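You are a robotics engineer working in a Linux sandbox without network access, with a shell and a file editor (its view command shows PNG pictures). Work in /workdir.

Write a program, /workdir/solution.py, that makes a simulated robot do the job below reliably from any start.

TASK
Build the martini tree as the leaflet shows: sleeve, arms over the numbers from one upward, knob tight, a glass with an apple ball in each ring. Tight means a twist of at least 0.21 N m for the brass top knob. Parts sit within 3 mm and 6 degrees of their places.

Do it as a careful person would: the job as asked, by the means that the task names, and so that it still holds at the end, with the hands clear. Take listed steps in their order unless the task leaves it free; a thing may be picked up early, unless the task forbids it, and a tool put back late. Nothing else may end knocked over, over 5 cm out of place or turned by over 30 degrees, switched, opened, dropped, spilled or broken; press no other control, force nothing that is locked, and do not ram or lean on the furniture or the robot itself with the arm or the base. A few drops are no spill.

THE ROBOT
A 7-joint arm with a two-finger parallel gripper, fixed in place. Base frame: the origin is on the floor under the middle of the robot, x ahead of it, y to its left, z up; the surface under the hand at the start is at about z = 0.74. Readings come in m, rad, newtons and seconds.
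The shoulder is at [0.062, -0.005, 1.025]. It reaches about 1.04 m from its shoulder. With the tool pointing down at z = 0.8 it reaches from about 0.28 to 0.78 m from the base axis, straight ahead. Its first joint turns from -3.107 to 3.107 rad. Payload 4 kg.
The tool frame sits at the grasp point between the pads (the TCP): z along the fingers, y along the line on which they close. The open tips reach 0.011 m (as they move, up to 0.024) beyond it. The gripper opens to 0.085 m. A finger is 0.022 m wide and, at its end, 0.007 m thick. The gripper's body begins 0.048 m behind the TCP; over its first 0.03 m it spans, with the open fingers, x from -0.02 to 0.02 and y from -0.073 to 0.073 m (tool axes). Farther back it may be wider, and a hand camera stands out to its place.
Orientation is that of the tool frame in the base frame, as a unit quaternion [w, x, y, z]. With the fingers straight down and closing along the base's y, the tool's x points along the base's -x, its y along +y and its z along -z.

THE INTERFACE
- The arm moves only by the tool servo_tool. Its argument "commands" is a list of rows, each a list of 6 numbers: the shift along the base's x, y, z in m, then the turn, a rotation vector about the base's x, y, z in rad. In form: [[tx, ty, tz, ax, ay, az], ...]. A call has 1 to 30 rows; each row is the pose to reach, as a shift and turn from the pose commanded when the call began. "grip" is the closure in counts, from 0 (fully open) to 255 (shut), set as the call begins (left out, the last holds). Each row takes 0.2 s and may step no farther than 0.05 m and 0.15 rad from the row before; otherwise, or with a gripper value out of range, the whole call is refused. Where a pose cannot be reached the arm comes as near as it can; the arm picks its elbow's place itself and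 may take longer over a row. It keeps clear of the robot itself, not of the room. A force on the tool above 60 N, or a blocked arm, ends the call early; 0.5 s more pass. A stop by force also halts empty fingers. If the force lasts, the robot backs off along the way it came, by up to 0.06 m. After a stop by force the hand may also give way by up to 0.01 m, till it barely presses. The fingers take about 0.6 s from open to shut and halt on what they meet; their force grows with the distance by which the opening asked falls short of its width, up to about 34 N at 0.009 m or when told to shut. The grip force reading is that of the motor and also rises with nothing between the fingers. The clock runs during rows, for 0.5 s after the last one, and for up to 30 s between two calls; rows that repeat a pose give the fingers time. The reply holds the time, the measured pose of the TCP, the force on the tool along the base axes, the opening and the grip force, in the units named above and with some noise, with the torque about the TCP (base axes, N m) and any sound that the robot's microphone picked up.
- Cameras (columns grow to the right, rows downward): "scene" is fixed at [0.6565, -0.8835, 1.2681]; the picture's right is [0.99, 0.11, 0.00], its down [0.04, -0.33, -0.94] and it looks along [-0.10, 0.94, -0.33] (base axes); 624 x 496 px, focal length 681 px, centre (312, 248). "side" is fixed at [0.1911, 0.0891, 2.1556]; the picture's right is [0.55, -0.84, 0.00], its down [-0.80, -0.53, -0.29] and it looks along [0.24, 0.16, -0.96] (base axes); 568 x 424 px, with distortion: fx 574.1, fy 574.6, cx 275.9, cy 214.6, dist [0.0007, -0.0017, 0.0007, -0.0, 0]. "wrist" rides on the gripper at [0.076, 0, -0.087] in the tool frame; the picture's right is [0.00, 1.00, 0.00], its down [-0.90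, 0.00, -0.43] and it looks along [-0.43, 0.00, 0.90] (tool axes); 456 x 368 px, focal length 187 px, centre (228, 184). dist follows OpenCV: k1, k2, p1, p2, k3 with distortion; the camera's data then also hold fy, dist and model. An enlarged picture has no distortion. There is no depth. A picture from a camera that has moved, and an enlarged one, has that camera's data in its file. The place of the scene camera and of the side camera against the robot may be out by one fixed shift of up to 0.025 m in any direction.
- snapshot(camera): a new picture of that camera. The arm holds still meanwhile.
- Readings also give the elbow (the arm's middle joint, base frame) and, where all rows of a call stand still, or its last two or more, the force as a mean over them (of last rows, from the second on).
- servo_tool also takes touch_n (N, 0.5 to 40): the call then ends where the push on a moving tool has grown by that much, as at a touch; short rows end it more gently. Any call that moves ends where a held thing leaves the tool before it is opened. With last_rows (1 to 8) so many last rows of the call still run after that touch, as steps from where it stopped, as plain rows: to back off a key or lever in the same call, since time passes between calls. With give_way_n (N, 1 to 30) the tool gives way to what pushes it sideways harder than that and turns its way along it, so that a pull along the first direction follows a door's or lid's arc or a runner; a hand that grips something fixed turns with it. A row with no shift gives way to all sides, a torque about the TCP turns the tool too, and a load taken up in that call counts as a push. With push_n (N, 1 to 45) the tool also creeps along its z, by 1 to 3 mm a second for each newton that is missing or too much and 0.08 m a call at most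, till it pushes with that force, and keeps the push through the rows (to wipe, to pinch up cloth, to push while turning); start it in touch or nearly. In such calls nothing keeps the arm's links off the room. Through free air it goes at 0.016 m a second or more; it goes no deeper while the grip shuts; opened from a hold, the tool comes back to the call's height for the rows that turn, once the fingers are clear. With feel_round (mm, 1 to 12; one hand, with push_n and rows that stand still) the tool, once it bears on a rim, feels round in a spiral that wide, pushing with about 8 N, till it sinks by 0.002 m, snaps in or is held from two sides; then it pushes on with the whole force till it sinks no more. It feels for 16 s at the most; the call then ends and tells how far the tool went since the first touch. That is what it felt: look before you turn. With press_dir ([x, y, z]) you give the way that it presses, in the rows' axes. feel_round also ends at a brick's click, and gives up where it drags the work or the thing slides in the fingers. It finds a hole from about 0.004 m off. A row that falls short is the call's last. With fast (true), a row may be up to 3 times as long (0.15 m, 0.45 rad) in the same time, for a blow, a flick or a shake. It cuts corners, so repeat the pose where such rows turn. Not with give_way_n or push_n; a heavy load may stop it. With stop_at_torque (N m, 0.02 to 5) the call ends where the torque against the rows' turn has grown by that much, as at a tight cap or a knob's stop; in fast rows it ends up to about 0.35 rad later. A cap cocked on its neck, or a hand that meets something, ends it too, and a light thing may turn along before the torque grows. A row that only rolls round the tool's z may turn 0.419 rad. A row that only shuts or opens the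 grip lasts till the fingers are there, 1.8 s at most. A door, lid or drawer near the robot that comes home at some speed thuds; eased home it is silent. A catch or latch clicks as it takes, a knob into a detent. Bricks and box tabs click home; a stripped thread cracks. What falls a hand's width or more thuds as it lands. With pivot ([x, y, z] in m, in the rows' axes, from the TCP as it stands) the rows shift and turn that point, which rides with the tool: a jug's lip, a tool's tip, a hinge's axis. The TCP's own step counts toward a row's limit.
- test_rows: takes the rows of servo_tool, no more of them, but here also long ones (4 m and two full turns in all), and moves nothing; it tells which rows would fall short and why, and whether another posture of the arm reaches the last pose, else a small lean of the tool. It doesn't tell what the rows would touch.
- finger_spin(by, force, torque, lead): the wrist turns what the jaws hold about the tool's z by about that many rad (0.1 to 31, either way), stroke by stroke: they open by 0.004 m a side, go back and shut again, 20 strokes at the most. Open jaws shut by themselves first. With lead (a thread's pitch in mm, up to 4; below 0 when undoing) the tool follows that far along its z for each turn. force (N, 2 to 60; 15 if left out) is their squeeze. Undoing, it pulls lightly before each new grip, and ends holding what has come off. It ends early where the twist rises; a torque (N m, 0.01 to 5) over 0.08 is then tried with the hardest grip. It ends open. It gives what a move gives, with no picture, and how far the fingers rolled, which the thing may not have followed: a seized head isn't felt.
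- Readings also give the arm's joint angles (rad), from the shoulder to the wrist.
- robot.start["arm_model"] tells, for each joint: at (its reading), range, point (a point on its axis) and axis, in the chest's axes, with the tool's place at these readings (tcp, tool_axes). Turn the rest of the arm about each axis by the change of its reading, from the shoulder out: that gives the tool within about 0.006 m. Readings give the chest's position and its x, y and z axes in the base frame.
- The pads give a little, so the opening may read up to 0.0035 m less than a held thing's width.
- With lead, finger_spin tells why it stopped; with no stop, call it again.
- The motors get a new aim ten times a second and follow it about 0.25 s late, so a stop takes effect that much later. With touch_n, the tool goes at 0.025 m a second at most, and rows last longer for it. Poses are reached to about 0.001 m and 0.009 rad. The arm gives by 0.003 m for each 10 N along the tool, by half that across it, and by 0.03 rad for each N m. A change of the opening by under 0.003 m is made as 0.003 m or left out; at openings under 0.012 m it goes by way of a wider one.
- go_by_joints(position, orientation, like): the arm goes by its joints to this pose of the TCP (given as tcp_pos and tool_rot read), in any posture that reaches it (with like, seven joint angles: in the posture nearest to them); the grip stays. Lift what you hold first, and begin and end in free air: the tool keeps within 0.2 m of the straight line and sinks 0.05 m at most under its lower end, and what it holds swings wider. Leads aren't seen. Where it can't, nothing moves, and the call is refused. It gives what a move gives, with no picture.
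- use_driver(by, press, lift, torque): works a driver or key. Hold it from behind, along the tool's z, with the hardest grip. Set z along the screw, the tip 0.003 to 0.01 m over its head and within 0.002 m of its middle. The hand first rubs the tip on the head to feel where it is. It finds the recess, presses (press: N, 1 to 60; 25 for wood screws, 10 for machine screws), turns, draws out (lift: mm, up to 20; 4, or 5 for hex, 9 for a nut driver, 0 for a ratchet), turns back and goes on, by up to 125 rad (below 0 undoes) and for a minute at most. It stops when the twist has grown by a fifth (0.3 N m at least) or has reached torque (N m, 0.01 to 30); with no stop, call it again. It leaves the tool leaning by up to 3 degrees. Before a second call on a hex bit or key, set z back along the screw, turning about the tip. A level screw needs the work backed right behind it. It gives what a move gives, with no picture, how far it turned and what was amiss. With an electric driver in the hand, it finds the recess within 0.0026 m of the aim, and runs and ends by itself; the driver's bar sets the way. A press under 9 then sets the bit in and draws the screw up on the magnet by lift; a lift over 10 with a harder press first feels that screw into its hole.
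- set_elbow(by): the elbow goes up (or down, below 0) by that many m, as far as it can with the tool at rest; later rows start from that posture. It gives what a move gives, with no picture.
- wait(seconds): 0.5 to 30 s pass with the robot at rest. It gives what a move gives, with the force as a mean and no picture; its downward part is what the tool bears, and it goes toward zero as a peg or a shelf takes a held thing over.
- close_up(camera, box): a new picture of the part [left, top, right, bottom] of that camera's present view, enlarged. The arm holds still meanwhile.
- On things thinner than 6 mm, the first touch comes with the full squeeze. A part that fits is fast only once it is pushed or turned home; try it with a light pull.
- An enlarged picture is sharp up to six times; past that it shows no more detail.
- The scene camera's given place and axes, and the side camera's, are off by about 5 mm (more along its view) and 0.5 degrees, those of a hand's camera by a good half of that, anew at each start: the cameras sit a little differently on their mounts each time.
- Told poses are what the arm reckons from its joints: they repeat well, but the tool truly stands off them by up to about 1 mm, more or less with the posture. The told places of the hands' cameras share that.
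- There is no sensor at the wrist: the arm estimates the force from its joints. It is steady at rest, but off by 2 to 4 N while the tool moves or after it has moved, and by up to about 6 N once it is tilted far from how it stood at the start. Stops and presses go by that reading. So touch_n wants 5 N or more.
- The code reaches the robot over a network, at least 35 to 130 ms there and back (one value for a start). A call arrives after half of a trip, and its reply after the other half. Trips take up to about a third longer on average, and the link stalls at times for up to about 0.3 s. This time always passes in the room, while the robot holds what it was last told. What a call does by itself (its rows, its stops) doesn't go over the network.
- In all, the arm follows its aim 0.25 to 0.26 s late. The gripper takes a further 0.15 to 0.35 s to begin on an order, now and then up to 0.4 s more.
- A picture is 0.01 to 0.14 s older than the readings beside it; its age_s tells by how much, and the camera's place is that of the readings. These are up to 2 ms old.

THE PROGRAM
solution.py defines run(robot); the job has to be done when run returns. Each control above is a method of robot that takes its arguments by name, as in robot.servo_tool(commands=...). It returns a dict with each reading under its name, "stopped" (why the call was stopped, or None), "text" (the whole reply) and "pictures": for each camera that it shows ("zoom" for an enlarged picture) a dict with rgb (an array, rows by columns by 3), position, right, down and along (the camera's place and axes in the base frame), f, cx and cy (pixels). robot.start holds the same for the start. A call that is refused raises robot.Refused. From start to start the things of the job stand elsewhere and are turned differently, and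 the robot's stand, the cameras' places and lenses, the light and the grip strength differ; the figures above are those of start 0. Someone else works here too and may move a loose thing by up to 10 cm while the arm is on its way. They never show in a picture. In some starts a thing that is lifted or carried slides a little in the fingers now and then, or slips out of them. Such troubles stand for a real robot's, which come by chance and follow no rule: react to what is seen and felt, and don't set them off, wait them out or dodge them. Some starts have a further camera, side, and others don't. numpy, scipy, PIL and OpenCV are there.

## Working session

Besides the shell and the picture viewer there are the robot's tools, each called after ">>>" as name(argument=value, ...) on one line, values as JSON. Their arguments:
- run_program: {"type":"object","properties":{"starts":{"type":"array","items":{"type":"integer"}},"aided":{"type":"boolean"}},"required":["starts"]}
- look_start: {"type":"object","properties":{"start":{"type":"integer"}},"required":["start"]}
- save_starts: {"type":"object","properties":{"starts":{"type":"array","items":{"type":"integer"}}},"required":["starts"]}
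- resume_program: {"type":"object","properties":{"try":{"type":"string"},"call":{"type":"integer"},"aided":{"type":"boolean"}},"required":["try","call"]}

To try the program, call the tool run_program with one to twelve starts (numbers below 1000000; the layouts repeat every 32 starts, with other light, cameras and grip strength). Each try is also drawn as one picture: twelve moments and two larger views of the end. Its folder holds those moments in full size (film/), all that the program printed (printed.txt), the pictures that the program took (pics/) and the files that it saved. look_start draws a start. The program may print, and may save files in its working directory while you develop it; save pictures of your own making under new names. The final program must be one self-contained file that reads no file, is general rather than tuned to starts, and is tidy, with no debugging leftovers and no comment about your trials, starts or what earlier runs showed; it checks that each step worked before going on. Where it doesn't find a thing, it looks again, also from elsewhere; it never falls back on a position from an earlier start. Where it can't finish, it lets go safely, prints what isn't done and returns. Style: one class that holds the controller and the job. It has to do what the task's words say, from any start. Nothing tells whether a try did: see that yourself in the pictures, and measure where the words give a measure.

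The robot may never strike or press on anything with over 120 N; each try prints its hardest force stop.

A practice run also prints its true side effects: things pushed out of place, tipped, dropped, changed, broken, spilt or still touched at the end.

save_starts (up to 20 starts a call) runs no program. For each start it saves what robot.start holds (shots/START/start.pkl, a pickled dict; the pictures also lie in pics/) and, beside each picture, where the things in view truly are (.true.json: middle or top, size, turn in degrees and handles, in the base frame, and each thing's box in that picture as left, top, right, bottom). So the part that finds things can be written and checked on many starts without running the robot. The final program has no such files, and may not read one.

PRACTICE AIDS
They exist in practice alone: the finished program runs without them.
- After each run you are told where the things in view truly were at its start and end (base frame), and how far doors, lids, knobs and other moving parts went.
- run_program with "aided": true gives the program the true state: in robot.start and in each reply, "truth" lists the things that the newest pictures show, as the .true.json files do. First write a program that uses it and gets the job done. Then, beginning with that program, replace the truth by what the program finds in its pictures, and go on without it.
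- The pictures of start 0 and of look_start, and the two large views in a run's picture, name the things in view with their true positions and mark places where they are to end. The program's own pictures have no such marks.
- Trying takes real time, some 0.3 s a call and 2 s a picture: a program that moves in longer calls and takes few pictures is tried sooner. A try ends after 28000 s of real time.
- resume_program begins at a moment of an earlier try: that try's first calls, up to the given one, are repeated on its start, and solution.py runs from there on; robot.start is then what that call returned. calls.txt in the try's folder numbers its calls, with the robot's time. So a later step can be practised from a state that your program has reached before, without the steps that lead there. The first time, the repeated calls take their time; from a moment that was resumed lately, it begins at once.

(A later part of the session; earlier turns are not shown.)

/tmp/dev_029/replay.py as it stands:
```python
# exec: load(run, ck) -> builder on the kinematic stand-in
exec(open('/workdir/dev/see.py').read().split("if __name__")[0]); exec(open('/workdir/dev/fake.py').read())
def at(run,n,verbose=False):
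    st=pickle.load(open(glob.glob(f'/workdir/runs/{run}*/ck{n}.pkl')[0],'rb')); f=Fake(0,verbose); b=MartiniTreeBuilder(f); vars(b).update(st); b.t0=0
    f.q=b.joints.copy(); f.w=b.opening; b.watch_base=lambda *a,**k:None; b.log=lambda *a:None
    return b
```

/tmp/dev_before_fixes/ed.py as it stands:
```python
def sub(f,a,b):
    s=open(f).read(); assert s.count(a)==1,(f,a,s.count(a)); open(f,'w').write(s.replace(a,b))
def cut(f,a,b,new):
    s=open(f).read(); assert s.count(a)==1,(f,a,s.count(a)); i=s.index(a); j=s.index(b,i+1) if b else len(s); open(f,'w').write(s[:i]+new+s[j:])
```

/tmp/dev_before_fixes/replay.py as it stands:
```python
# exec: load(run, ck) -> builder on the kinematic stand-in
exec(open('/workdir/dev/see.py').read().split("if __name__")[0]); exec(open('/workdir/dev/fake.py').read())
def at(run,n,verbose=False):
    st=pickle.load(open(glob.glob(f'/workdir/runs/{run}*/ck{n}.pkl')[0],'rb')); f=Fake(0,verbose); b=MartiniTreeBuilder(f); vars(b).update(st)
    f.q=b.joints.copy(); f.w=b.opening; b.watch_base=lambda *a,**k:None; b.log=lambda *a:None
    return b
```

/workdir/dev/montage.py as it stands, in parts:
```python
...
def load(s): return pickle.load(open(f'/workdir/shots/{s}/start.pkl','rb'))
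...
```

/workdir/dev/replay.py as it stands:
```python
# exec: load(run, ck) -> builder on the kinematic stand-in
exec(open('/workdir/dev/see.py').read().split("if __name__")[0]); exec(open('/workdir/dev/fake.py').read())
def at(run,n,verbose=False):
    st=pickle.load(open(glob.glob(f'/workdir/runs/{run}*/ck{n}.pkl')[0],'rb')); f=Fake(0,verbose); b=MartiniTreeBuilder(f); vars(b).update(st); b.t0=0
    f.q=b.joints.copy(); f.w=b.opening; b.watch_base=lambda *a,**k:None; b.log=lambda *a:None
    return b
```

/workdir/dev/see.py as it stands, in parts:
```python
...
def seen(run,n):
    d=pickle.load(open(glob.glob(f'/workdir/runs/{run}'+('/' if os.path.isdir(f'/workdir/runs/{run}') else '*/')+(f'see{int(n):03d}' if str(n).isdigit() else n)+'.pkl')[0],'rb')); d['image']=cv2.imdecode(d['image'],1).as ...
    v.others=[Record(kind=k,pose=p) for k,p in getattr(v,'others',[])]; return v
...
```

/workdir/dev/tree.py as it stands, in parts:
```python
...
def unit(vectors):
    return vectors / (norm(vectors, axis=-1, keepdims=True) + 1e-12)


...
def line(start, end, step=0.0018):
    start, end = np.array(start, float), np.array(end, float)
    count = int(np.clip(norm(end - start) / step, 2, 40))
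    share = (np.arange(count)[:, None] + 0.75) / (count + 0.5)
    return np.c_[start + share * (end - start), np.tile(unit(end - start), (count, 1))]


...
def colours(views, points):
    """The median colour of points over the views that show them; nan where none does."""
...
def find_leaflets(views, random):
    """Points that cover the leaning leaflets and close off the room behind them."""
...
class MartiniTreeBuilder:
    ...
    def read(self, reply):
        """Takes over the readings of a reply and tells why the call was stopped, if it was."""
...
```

View /workdir/runs/047_start98/film.png

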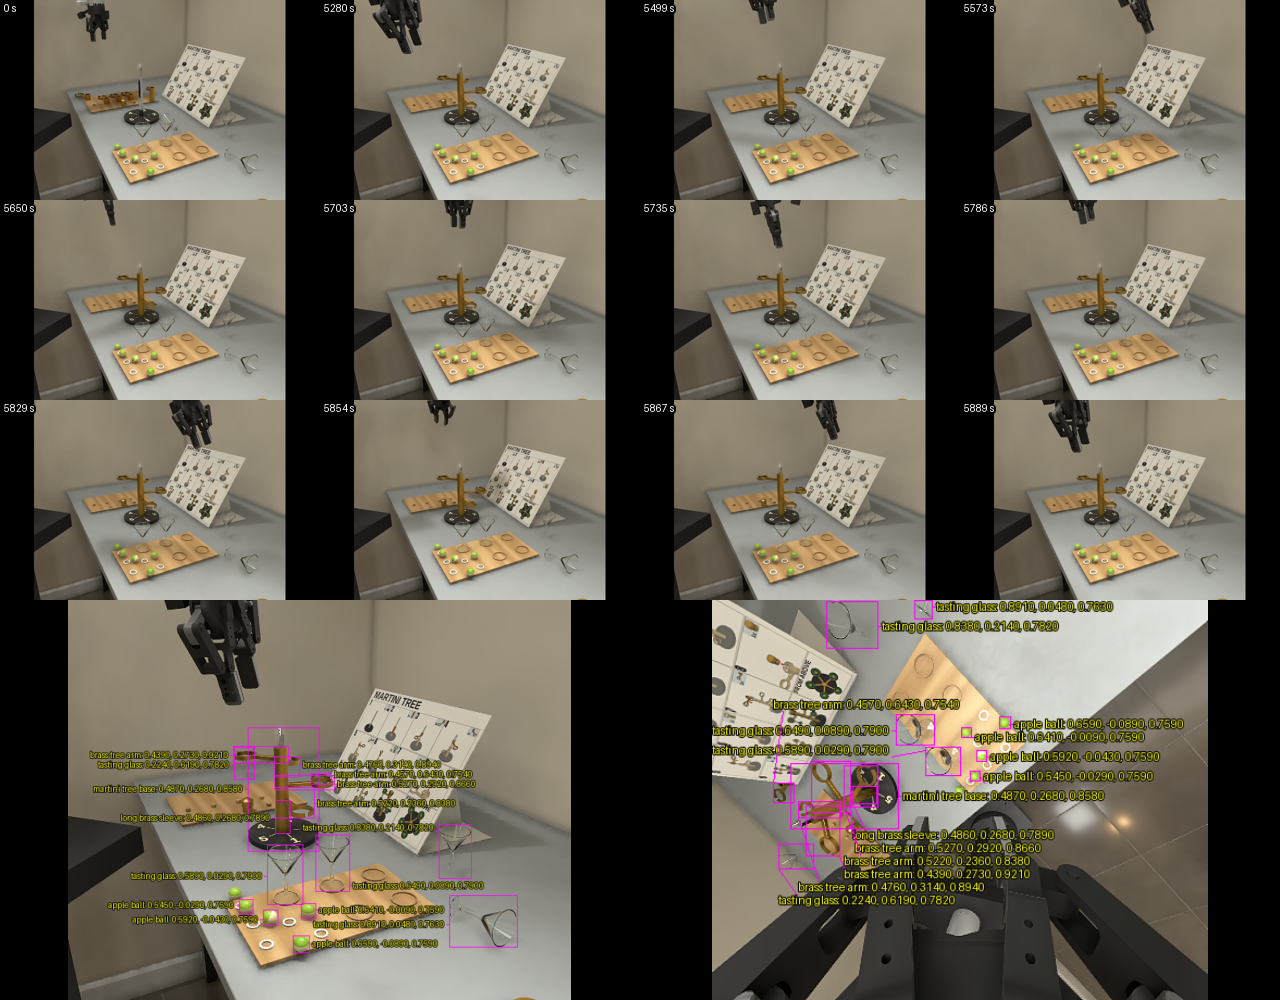

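View /workdir/dev/t.png

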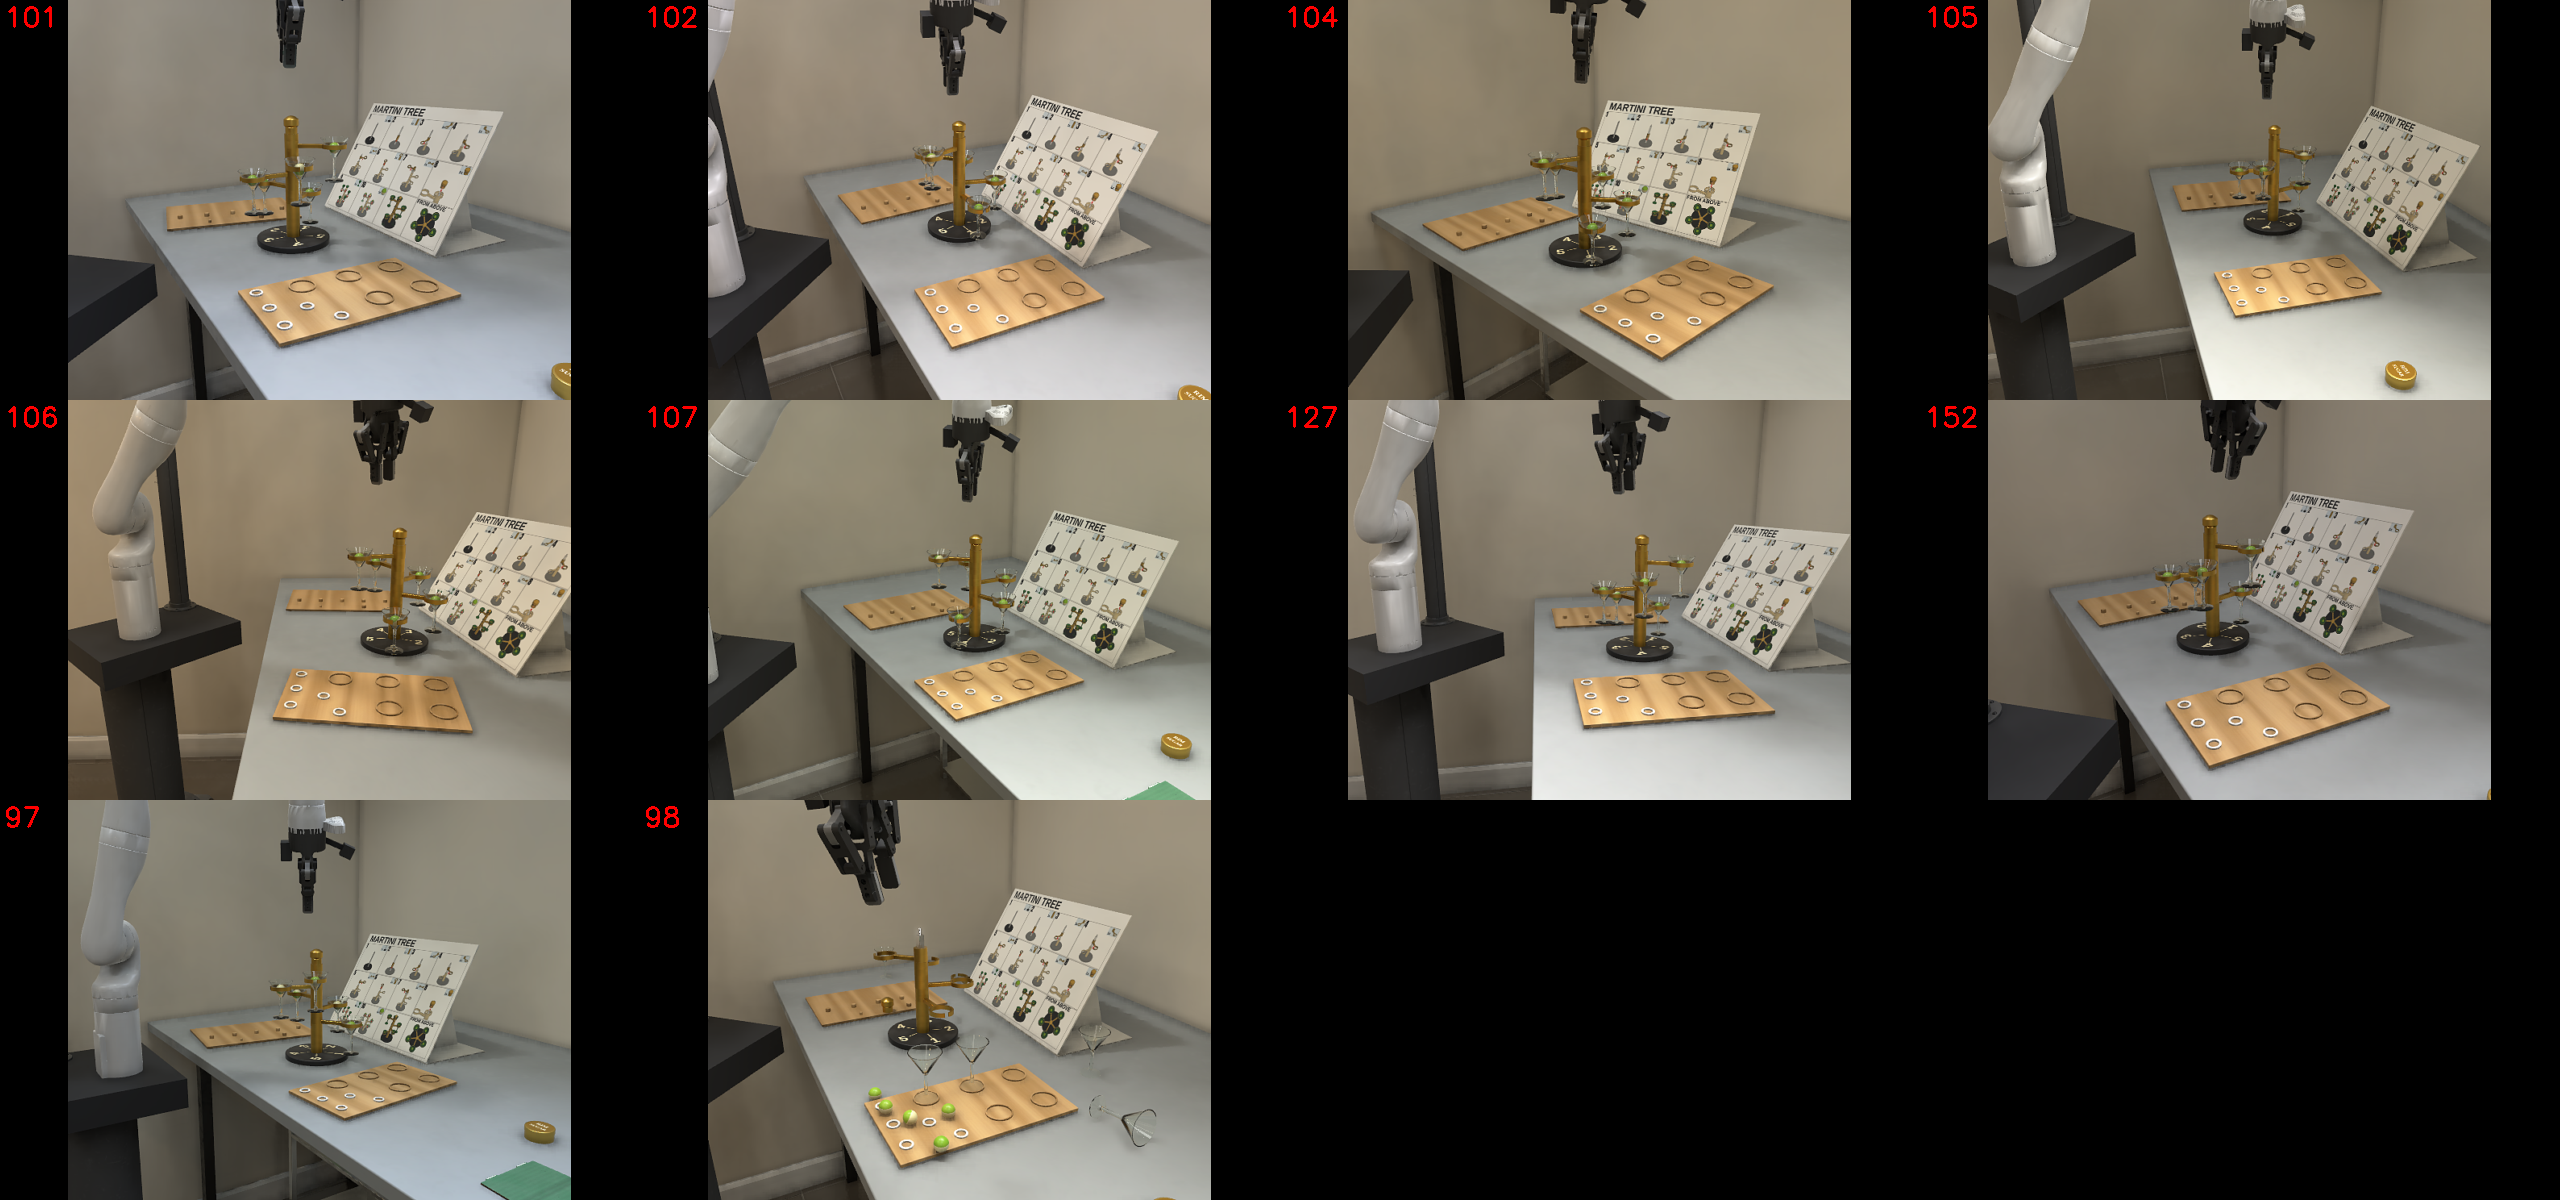

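```bash
cd /workdir; ls runs/047_start98/pics | sed -n '1,6p;700,712p'; awk '{print $4}' runs/047_start98/calls.txt | sort | uniq -c; grep -n servo_tool runs/047_start98/calls.txt | tail -30 | tr '\n' ';'; cat dev/dbg.py; ls dev
```

```text
000_scene.json
000_scene.png
000_side.json
000_side.png
000_wrist.json
000_wrist.png
1428_zoom.png
1429_scene.json
1429_scene.png
1432_zoom.json
1432_zoom.png
1433_scene.json
1433_scene.png
1436_zoom.json
1436_zoom.png
1437_scene.json
1437_scene.png
1440_zoom.json
1440_zoom.png
   1608 close_up
    784 go_by_joints
     75 servo_tool
    753 snapshot
    762 wait
417:417 608.5 s servo_tool;419:419 611.0 s servo_tool;421:421 613.7 s servo_tool;422:422 618.3 s servo_tool;423:423 619.3 s servo_tool;424:424 621.4 s servo_tool;425:425 623.3 s servo_tool;432:432 632.5 s servo_tool;436:436 636.2 s servo_tool;439:439 638.5 s servo_tool;440:440 639.7 s servo_tool;441:441 641.9 s servo_tool;451:451 651.9 s servo_tool;453:453 654.5 s servo_tool;455:455 657.3 s servo_tool;456:456 660.8 s servo_tool;457:457 662.0 s servo_tool;458:458 664.0 s servo_tool;465:465 673.6 s servo_tool;469:469 677.3 s servo_tool;472:472 679.7 s servo_tool;473:473 681.0 s servo_tool;474:474 683.2 s servo_tool;485:485 695.5 s servo_tool;487:487 698.2 s servo_tool;489:489 700.9 s servo_tool;490:490 703.2 s servo_tool;491:491 704.5 s servo_tool;492:492 706.6 s servo_tool;495:495 712.0 s servo_tool;

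# ======================================================================================== DEBUG ONLY
import os, pickle, time, traceback, json
np.set_printoptions(precision=1, suppress=True, linewidth=200)


class Proxy:
    def __init__(self, robot, count):
        self._r, self.n, self.start, self.Refused, self.log = robot, count, robot.start, robot.Refused, None
        self.q = robot.start['joint angles']

    def __getattr__(self, name):
        def call(**k):
            self.n += 1
            try:
                r = getattr(self._r, name)(**k)
            except self.Refused as e:
                self.n -= 1
                self.log(f'  {name} REFUSED {str(e)[:200]} from {np.round(self.q, 2).tolist()} like {np.round(k.get("like", []), 2).tolist()}'); raise
            self.q = r.get('joint angles', self.q)
            if name not in ('close_up', 'snapshot', 'wait'):
                extra = {a: b for a, b in k.items() if a not in ('commands', 'position', 'orientation', 'like')}
                last = np.array(k['commands'][-1]) * 1000 if 'commands' in k else ''
                if 'like' in k: last, extra = np.round(k['like'], 2).tolist(), f"off {abs(np.array(k['like']) - self.q).max():.2f}"
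                self.log(f"  {name} {last} {extra} -> p{np.array(r['tcp_pos']) * 1000} F{np.array(r['ft_force'])} T{np.array(r['torque']) * 100} w{r['gripper_width'] * 1000:.1f}/{r['grip_force']:.0f}"
                         + (f" STOP {r['stopped']}" if r['stopped'] else ''))
                told = [l for l in r['text'].splitlines() if l.strip() and l.split(':')[0].strip() not in
                        ('clock', 'tcp_pos', 'tool_rot', 'ft_force', 'torque', 'gripper_width', 'grip_force', 'joint angles', 'elbow', 'chest position', 'chest axes', 'mean force', "joints allow a turn about the tool's z of")]
                if told: self.log('     TEXT ' + ' | '.join(told)[:500])
            return r
        return call


class Debug(MartiniTreeBuilder):
    SKIP = ('robot', 'file', 't0')

    def __init__(self, robot, resume=None):
        self.file, self.t0, self.shots, self.done = open('log.txt', 'w'), time.time(), 0, 0
        proxy = Proxy(robot, 0); proxy.log = self.log
        if resume:
            state = pickle.load(open(resume, 'rb')); proxy.n = state.pop('calls'); vars(self).update(state)
            self.robot = proxy; self.read(robot.start); self.lag = np.zeros(6)
            for k, v in dict(in_doubt=False, way_out=None, tight=any(t.kind == 'knob' for t in self.mounted), reviewed=False, setbacks=0, mendings=0).items(): vars(self).setdefault(k, v)
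            if self.held: vars(self.held).setdefault('setbacks', 0)
        else:
            super().__init__(proxy)

    def log(self, text):
        self.file.write(f"{self.robot.n:4d} {self.reply['clock']:6.1f} {text}\n"); self.file.flush()

    def checkpoint(self, name=''):
        state = {k: v for k, v in vars(self).items() if k not in self.SKIP}; state['calls'] = self.robot.n
        state['lens'] = {**self.lens, 'rgb': np.zeros((368, 456, 0))}; state['reply'] = {k: v for k, v in self.reply.items() if k != 'pictures'}
        pickle.dump(state, open(f'ck{self.robot.n}.pkl', 'wb')); self.log(f'CHECKPOINT ck{self.robot.n} {name} real {time.time() - self.t0:.0f} cpu {time.process_time():.0f}')

    def dump(self, view, name, **more):
        d = {k: v for k, v in vars(view).items() if k not in ('edges', 'planes')}
        d['image'] = cv2.imencode('.jpg', view.image.clip(0, 255).astype(np.uint8), [cv2.IMWRITE_JPEG_QUALITY, 97, cv2.IMWRITE_JPEG_SAMPLING_FACTOR, cv2.IMWRITE_JPEG_SAMPLING_FACTOR_444])[1]
        pickle.dump({**d, **more}, open(name + '.pkl', 'wb'))

    def measure(self, thing, views, *a, **k):
        before = thing.pose.copy()
        ok = super().measure(thing, views, *a, **k)
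        self.shots += 1
        d = difference(before, thing.pose)
        self.log(f"SEE {self.shots} {thing.kind}{'(held)' if thing is self.held else ''} {thing.score:.2f} {'' if ok else 'NOT THERE'} d{(carry(thing.pose, MIDDLE[thing.kind] if thing.kind != 'arm' else (0, 0, 0)) - carry(before, MIDDLE[thing.kind] if thing.kind != 'arm' else (0, 0, 0))) * 1000} r{d[3:] / DEG} at{thing.pose[:3, 3] * 1000} tilt {np.degrees(np.arccos(min(1, thing.pose[2, 2]))):.1f}")
        others = [(o.kind, o.pose if o is not self.held else self.tool @ o.grip) for o in self.tree() + self.loose + [self.held] if o and o is not thing]
        self.dump(views[-1], f'see{self.shots:03d}', kind=thing.kind, before=before, after=thing.pose, score=thing.score, others=others, args=(a, k))
        return ok

    def take_stock(self, views, *a):
        for i, v in enumerate(views): self.dump(v, f'surv{self.robot.n}_{i}')
        found = super().take_stock(views, *a)
        self.log(f'STOCK {len(found)} ' + ' '.join(f'{t.kind[0]}{t.score:.2f}{(middle(t) * 1000).round()}<{np.degrees(np.arccos(min(1, t.pose[2, 2]))):.0f}' for t in found))
        return found

    def mend(self, thing):
        self.log(f'MEND {thing.kind} {thing.number} tilt {np.degrees(np.arccos(thing.pose[2, 2])):.1f}'); super().mend(thing)

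    def pick(self, plan):
        g = inv(plan.path[-1]) @ plan.thing.pose
        self.log(f"PICK {plan.thing.kind} at {middle(plan.thing) * 1000} cost {plan.cost:.1f} lean {np.degrees(np.arctan2(g[0, 2], -g[2, 2])):.0f} {'' if not plan.placing.goal.ways else 'to park' if plan.placing.goal.ways is PARKED else 'to turn'}")
        super().pick(plan)

    def advance(self):
        step = '%s %d' % (self.undone() + [('end', 0)])[0]
        if step == CONFIG.get('until'): raise SystemError('until')
        if time.process_time() > 2000: raise SystemError('too much cpu')
        self.checkpoint(f"STEP {step} {'held ' + self.held.kind if self.held else ''}")
        super().advance()


def run(robot):
    builder = Debug(robot, CONFIG.get('resume'))
    try:
        exec(CONFIG.get('code', 'builder.build()'), globals() | {'builder': builder, 'b': builder})
    except Exception:
        builder.log(traceback.format_exc()); print(traceback.format_exc()[-300:])
    truth = builder.robot._r.snapshot(camera='scene').get('truth')
    if truth:
        builder.log('TRUTH ' + json.dumps([(t['name'].split()[-1], t['centre'], t['yaw'], t['tilt'], t['foot_top_z']) for t in truth]))
    print(f'real {time.time() - builder.t0:.0f} cpu {time.process_time():.0f} calls {builder.robot.n}')
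__pycache__
bak044
bak046
base.pkl
cal.pkl
collect.py
d.npy
data.py
dbg.py
e1.py
e2.py
ed.py
ends.py
explib.py
fake.py
final047.py
final_1.py
g1.py
g2.py
g3.py
g4.py
geo.py
gref0.pkl
gref1.pkl
gt0.pkl
gt1.pkl
gtest0.pkl
gtest1.pkl
hist.py
lg
lib.py
make.py
mont.py
montage.py
p1_head.py
p2_see.py
p3_grip.py
p4_move.py
p5_look.py
p6_plan.py
p7_job.py
par.pkl
replay.py
room.pkl
see.py
sol_043.py
sol_044.py
stock0.pkl
stock12.pkl
stock14.pkl
stock17.pkl
stock20.pkl
stock24.pkl
stock25.pkl
stock27.pkl
stock3.pkl
stock5.pkl
stock9.pkl
sum.py
t.png
t2.png
t_a.py
t_apex.py
t_b.py
t_base.py
t_board.py
t_cal.py
t_cal2.py
t_col.py
t_dbg.py
t_drop.py
t_fin.py
t_fin2.py
t_fin3.py
t_g.py
t_g2.py
t_g3.py
t_hand.py
t_k25.py
t_knob.py
t_l.py
t_map.py
t_mem.py
t_plan.py
t_pole.py
t_r.py
t_re.py
t_reach.py
t_route.py
t_s.py
t_scan.py
t_stock.py
t_stock2.py
t_surv.py
t_tab.py
t_wall.py
tree.py
truth.py
truths.py
x1.py
x2.py
x_ref.py
x_tq.py
```

```bash
cd /workdir; ls -d runs/*_start{2,34,66}; cat dev/t_drop.py; sed -n 490,520p runs/047_start98/calls.txt | tr '\n' ';'; python - <<'E'
import json,glob,numpy as np,cv2
P=np.array([0.48,0.61,0.754]); best=[]
for f in glob.glob('runs/047_start98/pics/*_zoom.json'):
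    n=int(f.split('/')[-1].split('_')[0])
    if not 490<n<900: continue
    d=json.load(open(f)); 
    R=np.c_[d['right'],d['down'],d['along']]; l=(P-d['position'])@R
    if l[2]<=0: continue
    u=d['f']*l[:2]/l[2]+(d['cx'],d['cy'])
    if 90<u[0]<366 and 70<u[1]<300: best.append((n,d['f']/l[2],u.round()))
best.sort(); print(best)
ims=[cv2.imread(f'runs/047_start98/pics/{n:03d}_zoom.png') for n,_,_ in best[:9]]
while len(ims)%3: ims.append(ims[0]*0)
cv2.imwrite('dev/t.png',np.vstack([np.hstack(ims[i:i+3]) for i in range(0,len(ims),3)]))
E
```

```text
runs/039_start2
runs/040_start34
runs/044_start66
exec(open('/workdir/dev/replay.py').read())
import re
rng=np.random.default_rng(int(sys.argv[1])); N=int(sys.argv[2])
runs=['029_start8','029_start10','029_start21','029_start30','029_start2','029_start4']
cks={}
for r in runs:
    for l in open(f'/workdir/runs/{r}/log.txt'):
        m=re.search(r'CHECKPOINT ck(\d+) STEP (\w+) (\d) +real',l)
        if m and int(m.group(1))>80 and m.group(2)!='end': cks[r,m.group(2),m.group(3)]=int(m.group(1))
DROP={'arm':[(0,0,72),(0,0,72),(180,11,60),(90,-7,60),(-90,-7,60)],'sleeve':[(0,0,1),(0,90,36)],'glass':[(0,84,60),(0,180,1)],'ball':[(0,0,1)],'knob':[(0,0,1),(0,90,20),(0,77,20),(0,110,20),(0,138,16)]}
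keys=list(cks); kinds=sys.argv[3].split(',') if len(sys.argv)>3 else list(KIT)
for trial in range(N):
    kind=kinds[trial%len(kinds)]; ks=[k for k in keys if k[1]==kind]; key=ks[rng.integers(len(ks))]
    b=at(key[0],cks[key]); b.setbacks=0
    if b.held or b.in_doubt: continue
    mine=[t for t in b.loose if t.kind==kind]
    if not mine: continue
    thing=mine[0]; b.loose=[t for t in b.loose if t.kind!=kind]+[thing]
    rests=resting_poses(kind,DROP); src=middle(thing)
    for _ in range(200):
        p=src+(b.base.pose[:3,3]-src)*rng.uniform(0,1)+rng.normal(0,0.08,3); p[2]=0
        thing.pose=pose(p)@rests[rng.integers(len(rests))]; s=surface(thing); g=b.ground(s)
        if np.ptp(g)>0 and rng.random()<0.97: continue
        thing.pose=lifted(thing.pose,(g-s[:,2]).max())
        if b.obstacles([o for o in b.tree()+b.loose if o is not thing]).query(surface(thing))[0].min()>0.002 and within(b.table,surface(thing)).all(): break
    t=time.process_time(); chain=[]; start=f"{key} at {middle(thing).round(2)} r{norm(middle(thing)[:2]):.2f} dbase {norm((middle(thing)-b.base.pose[:3,3])[:2]):.2f} up{thing.pose[2,:3].round(1)}"
    pose0=thing.pose.copy()
    for hop in range(5):
        try: p=b.choose()
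        except Mishap as e: chain.append('NONE'); break
        if p.placing.goal.ways is not PARKED: chain.append(f'tree{p.cost:.0f}'+'(turn)'*bool(p.placing.goal.ways)); break
        chain.append(f"{p.thing.kind}{'' if p.thing is thing else '*'}{p.cost:.0f}"); p.thing.pose=b.base.pose@p.placing.seat
    ok=chain[-1].startswith('tree')
    if not ok: pickle.dump((key[0],cks[key],kind,pose0),open(f'/tmp/drop_{sys.argv[1]}_{trial}.pkl','wb'))
    print('ok  ' if ok else f'FAIL{trial}',start,chain,f'{time.process_time()-t:.0f}s',flush=True)
490 703.2 s servo_tool;491 704.5 s servo_tool;492 706.6 s servo_tool;493 706.7 s close_up;494 711.0 s wait;495 712.0 s servo_tool;496 712.2 s snapshot;497 718.8 s go_by_joints;498 719.9 s wait;499 720.0 s close_up;500 720.2 s snapshot;501 728.0 s go_by_joints;502 729.1 s wait;503 729.2 s close_up;504 729.4 s snapshot;505 738.7 s go_by_joints;506 739.8 s wait;507 739.9 s close_up;508 746.2 s snapshot;509 751.4 s go_by_joints;510 752.5 s wait;511 752.6 s close_up;512 752.8 s close_up;513 752.9 s close_up;514 753.0 s close_up;515 753.2 s close_up;516 753.3 s close_up;517 753.7 s snapshot;518 757.8 s go_by_joints;519 758.9 s wait;520 759.0 s close_up;[(558, np.float64(956.9951988977489), array([332., 215.])), (600, np.float64(2515.87461702785), array([327., 171.])), (604, np.float64(2623.1015566073647), array([269., 101.])), (608, np.float64(2600.58630051203), array([314., 241.])), (634, np.float64(1311.8622321829619), array([247., 121.])), (646, np.float64(925.9009769378011), array([337., 242.])), (666, np.float64(1201.360896825335), array([118., 137.])), (818, np.float64(1323.3227387069085), array([277., 144.])), (830, np.float64(922.2794241220176), array([239., 260.])), (872, np.float64(2486.1886128080305), array([328., 167.])), (876, np.float64(2620.5422200336106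), array([270.,  96.])), (880, np.float64(2566.9149097318555), array([310., 239.]))]
```

View /workdir/dev/t.png

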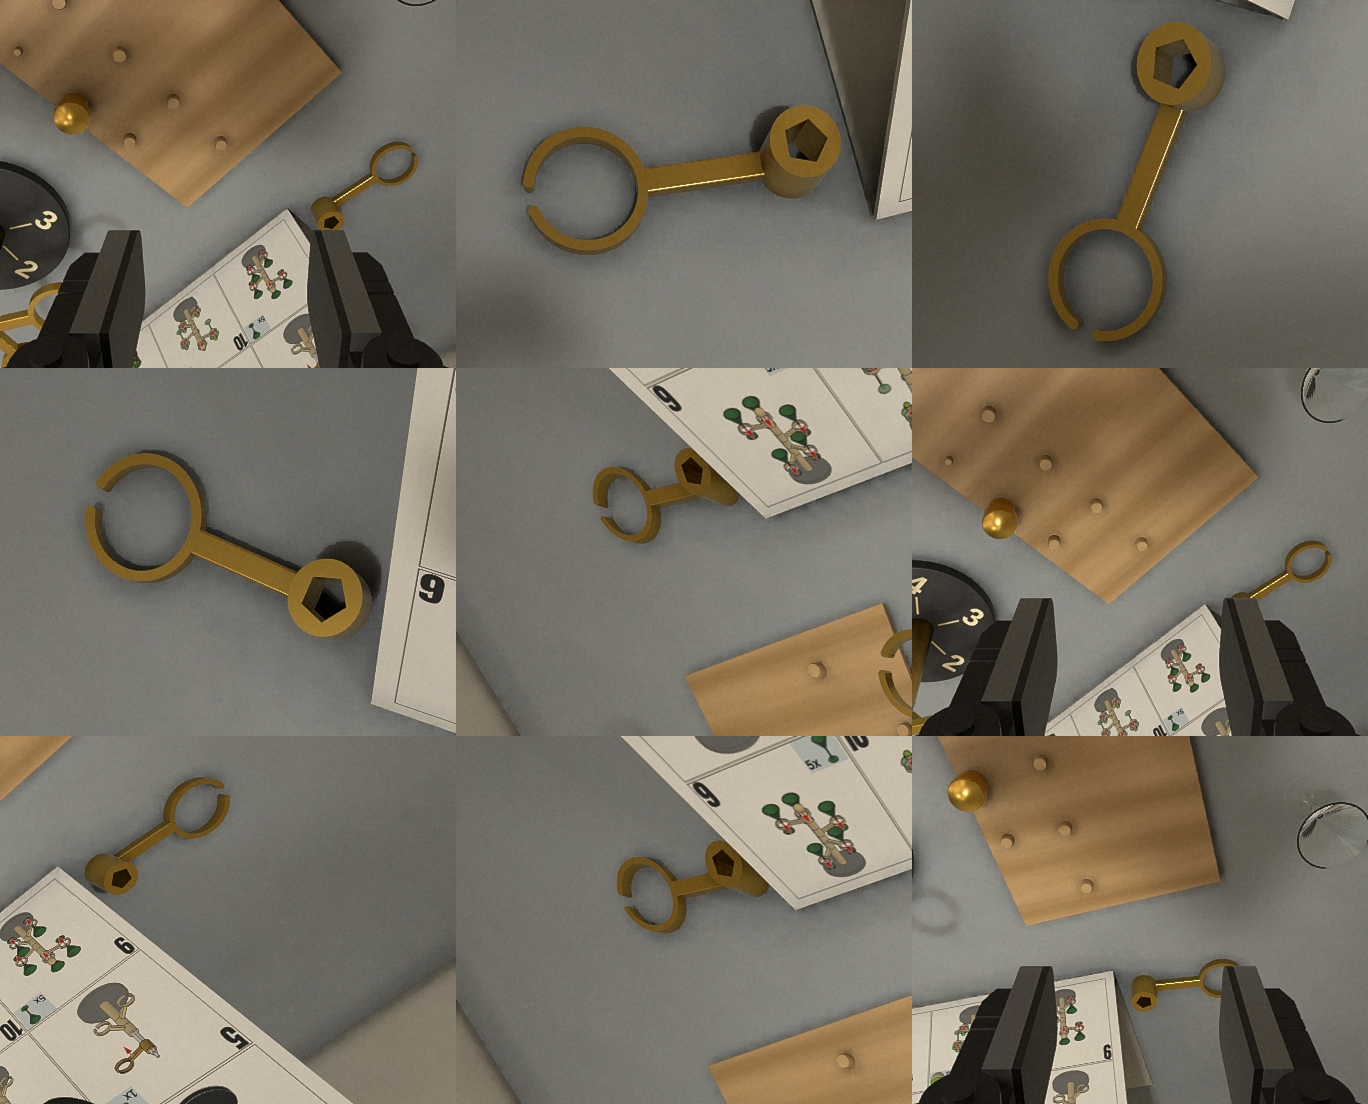

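```bash
cd /workdir; cat dev/replay.py dev/ed.py dev/t_map.py; ls runs/044_start66 | grep -v see | tr '\n' ' '; grep -E "CHECKPOINT|STOCK" runs/044_start66/log.txt | cut -c1-160 | head -20
```

```text
# exec: load(run, ck) -> builder on the kinematic stand-in
exec(open('/workdir/dev/see.py').read().split("if __name__")[0]); exec(open('/workdir/dev/fake.py').read())
def at(run,n,verbose=False):
    st=pickle.load(open(glob.glob(f'/workdir/runs/{run}*/ck{n}.pkl')[0],'rb')); f=Fake(0,verbose); b=MartiniTreeBuilder(f); vars(b).update(st); b.t0=0
    f.q=b.joints.copy(); f.w=b.opening; b.watch_base=lambda *a,**k:None; b.log=lambda *a:None
    return b
def rep(f, a, b):
    p='/workdir/dev/'+f; s=open(p).read(); assert s.count(a)==1,(f,a,s.count(a)); open(p,'w').write(s.replace(a,b))
def span(f, a, b, new):
    p='/workdir/dev/'+f; s=open(p).read(); assert s.count(a)==1,(f,a,s.count(a)); i=s.index(a); j=s.index(b,i+1) if b else len(s); open(p,'w').write(s[:i]+new+s[j:])
# t_map.py RUN... : top view (ortho colours) with fixtures, table outline, loose things of the first survey
exec(open('/workdir/dev/replay.py').read())
import re
ims=[]
for run in sys.argv[1:]:
    d=f'/workdir/runs/{run}/'; L=open(d+'log.txt').read().splitlines()
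    n=next(int(l.split()[0]) for l in L if ' STOCK ' in l); ck=min(c for l in L for m in [re.search(r'CHECKPOINT ck(\d+)',l)] if m for c in [int(m.group(1))] if c>=n)
    b=at(run,ck); views=[seen(run,os.path.basename(f)[:-4]) for f in sorted(glob.glob(d+f'surv{n}_*.pkl'))]
    c=b.base.pose[:3,3]; st=0.0032; P=grid(c,0.72,st); im=np.nan_to_num(colours(views,P)).clip(0,255).astype(np.uint8)[...,::-1].copy()
    px=lambda p:((p[...,:2]-P[0,0,:2])/st).astype(int)
    for u in px(b.fixtures[b.fixtures[:,2]<TABLE+0.2][::3]): cv2.circle(im,tuple(u),0,(0,0,255),-1)
    for t in b.loose: cv2.circle(im,tuple(px(middle(t))),4,(255,0,0),1)
    im=im[::-1].copy(); cv2.putText(im,run,(4,16),0,0.5,(0,255,0),1); ims.append(im)
mont(ims,4)
calls.txt ck0.pkl ck110.pkl ck124.pkl ck140.pkl ck157.pkl ck168.pkl ck182.pkl ck19.pkl ck200.pkl ck214.pkl ck231.pkl ck245.pkl ck262.pkl ck279.pkl ck297.pkl ck314.pkl ck332.pkl ck348.pkl ck369.pkl ck381.pkl ck395.pkl ck410.pkl ck424.pkl ck438.pkl ck455.pkl ck469.pkl ck485.pkl ck501.pkl ck518.pkl ck531.pkl ck547.pkl ck565.pkl ck578.pkl ck592.pkl ck602.pkl ck617.pkl ck628.pkl ck644.pkl ck655.pkl ck672.pkl ck682.pkl ck699.pkl ck709.pkl film film.png log.txt pics printed.txt solution.py surv110_0.pkl surv110_1.pkl surv110_2.pkl surv110_3.pkl surv110_4.pkl surv110_5.pkl surv110_6.pkl surv110_7.pkl surv110_8.pkl surv110_9.pkl    0    0.0 CHECKPOINT ck0 STEP sleeve 0  real 0 cpu 0
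  19   33.8 CHECKPOINT ck19 STEP sleeve 0  real 29 cpu 2
 110  110.9 STOCK 17 a0.88[232. 392. 755.]<0 a0.87[276. 436. 755.]<0 a0.85[103. 398. 756.]<0 a0.84[397. 624. 746.]<0 a0.82[320. 480. 755.]<0 s0.88[463. 462. 781
 110  110.9 CHECKPOINT ck110 STEP sleeve 0  real 222 cpu 34
 124  166.5 CHECKPOINT ck124 STEP sleeve 0 held sleeve real 254 cpu 36
 140  191.6 CHECKPOINT ck140 STEP arm 0  real 288 cpu 38
 157  221.7 CHECKPOINT ck157 STEP arm 0 held glass real 317 cpu 40
 168  240.5 CHECKPOINT ck168 STEP arm 0  real 338 cpu 41
 182  260.6 CHECKPOINT ck182 STEP arm 0 held arm real 369 cpu 48
 200  296.6 CHECKPOINT ck200 STEP arm 1  real 418 cpu 50
 214  315.5 CHECKPOINT ck214 STEP arm 1 held arm real 440 cpu 55
 231  339.9 CHECKPOINT ck231 STEP arm 2  real 478 cpu 58
 245  367.8 CHECKPOINT ck245 STEP arm 2 held arm real 503 cpu 61
 262  389.0 CHECKPOINT ck262 STEP arm 3  real 532 cpu 63
 279  410.7 CHECKPOINT ck279 STEP arm 3 held arm real 555 cpu 66
 297  433.4 CHECKPOINT ck297 STEP arm 4  real 581 cpu 69
 314  451.4 CHECKPOINT ck314 STEP arm 4 held arm real 595 cpu 70
 332  482.7 CHECKPOINT ck332 STEP knob 0  real 626 cpu 73
 348  506.2 CHECKPOINT ck348 STEP knob 0 held knob real 645 cpu 74
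 369  702.4 CHECKPOINT ck369 STEP glass 0  real 872 cpu 76
```

```bash
cd /workdir; export OMP_NUM_THREADS=1; cat > dev/t_leaf.py <<'E'
# t_leaf.py RUN... : the leaflet's plane, rectified at 1 mm, with the cover's side edges
exec(open('/workdir/dev/replay.py').read())
import re
ims=[]
for run in sys.argv[1:]:
    d=f'/workdir/runs/{run}/'; L=open(d+'log.txt').read().splitlines()
    n=next(int(l.split()[0]) for l in L if ' STOCK ' in l)
    views=[seen(run,os.path.basename(f)[:-4]) for f in sorted(glob.glob(d+f'surv{n}_*.pkl'))]
    covers=find_leaflets(views,np.random.default_rng(0))
    for cover in covers:
        steps=norm(np.diff(cover,axis=0),axis=1); rows=int(np.argmax(steps>0.009))+1
        cols=1
        while abs(norm(cover[cols*rows]-cover[(cols-1)*rows])-0.008)<1e-4: cols+=1
        up=unit(cover[1]-cover[0]); side=unit(cover[rows]-cover[0]); W=(cols-1)*8
        P=cover[0]+0.001*(np.arange(-30,W+30)[None,:,None]*side+np.arange(330,-10,-1)[:,None,None]*up)
        im=np.nan_to_num(colours(views,P)).clip(0,255).astype(np.uint8)[...,::-1].copy()
        for x in (30,W+30): cv2.line(im,(x,0),(x,340),(0,0,255),1)
        cv2.putText(im,f'{run} W{W}',(34,16),0,0.5,(0,255,0),1); ims.append(np.pad(im,((0,0),(0,max(0,560-im.shape[1])),(0,0)))[:,:560]); print(run,len(covers),W,np.degrees(np.arcsin(up[2])).round(1),flush=True)
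while len(ims)%3: ims.append(ims[0]*0)
cv2.imwrite('/workdir/dev/t.png',np.vstack([np.hstack(ims[i:i+3]) for i in range(0,len(ims),3)]))
E
time python dev/t_leaf.py 044_start66 046_start96 046_start99 046_start100 046_start103 046_start109 046_start111 046_start90 046_start123
```

```text
044_start66 1 456 60.0
046_start96 2 456 60.2
046_start96 2 296 59.4
046_start99 1 456 59.9
046_start100 1 456 59.9
046_start103 1 456 59.8
046_start109 1 456 60.1
046_start111 3 464 60.2
046_start111 3 440 58.9
046_start111 3 408 60.0
046_start90 2 464 59.9
046_start90 2 400 62.1
046_start123 3 456 60.5
046_start123 3 408 62.6
046_start123 3 408 59.4
real	0m36.465s
user	0m42.765s
sys	0m1.065s
```

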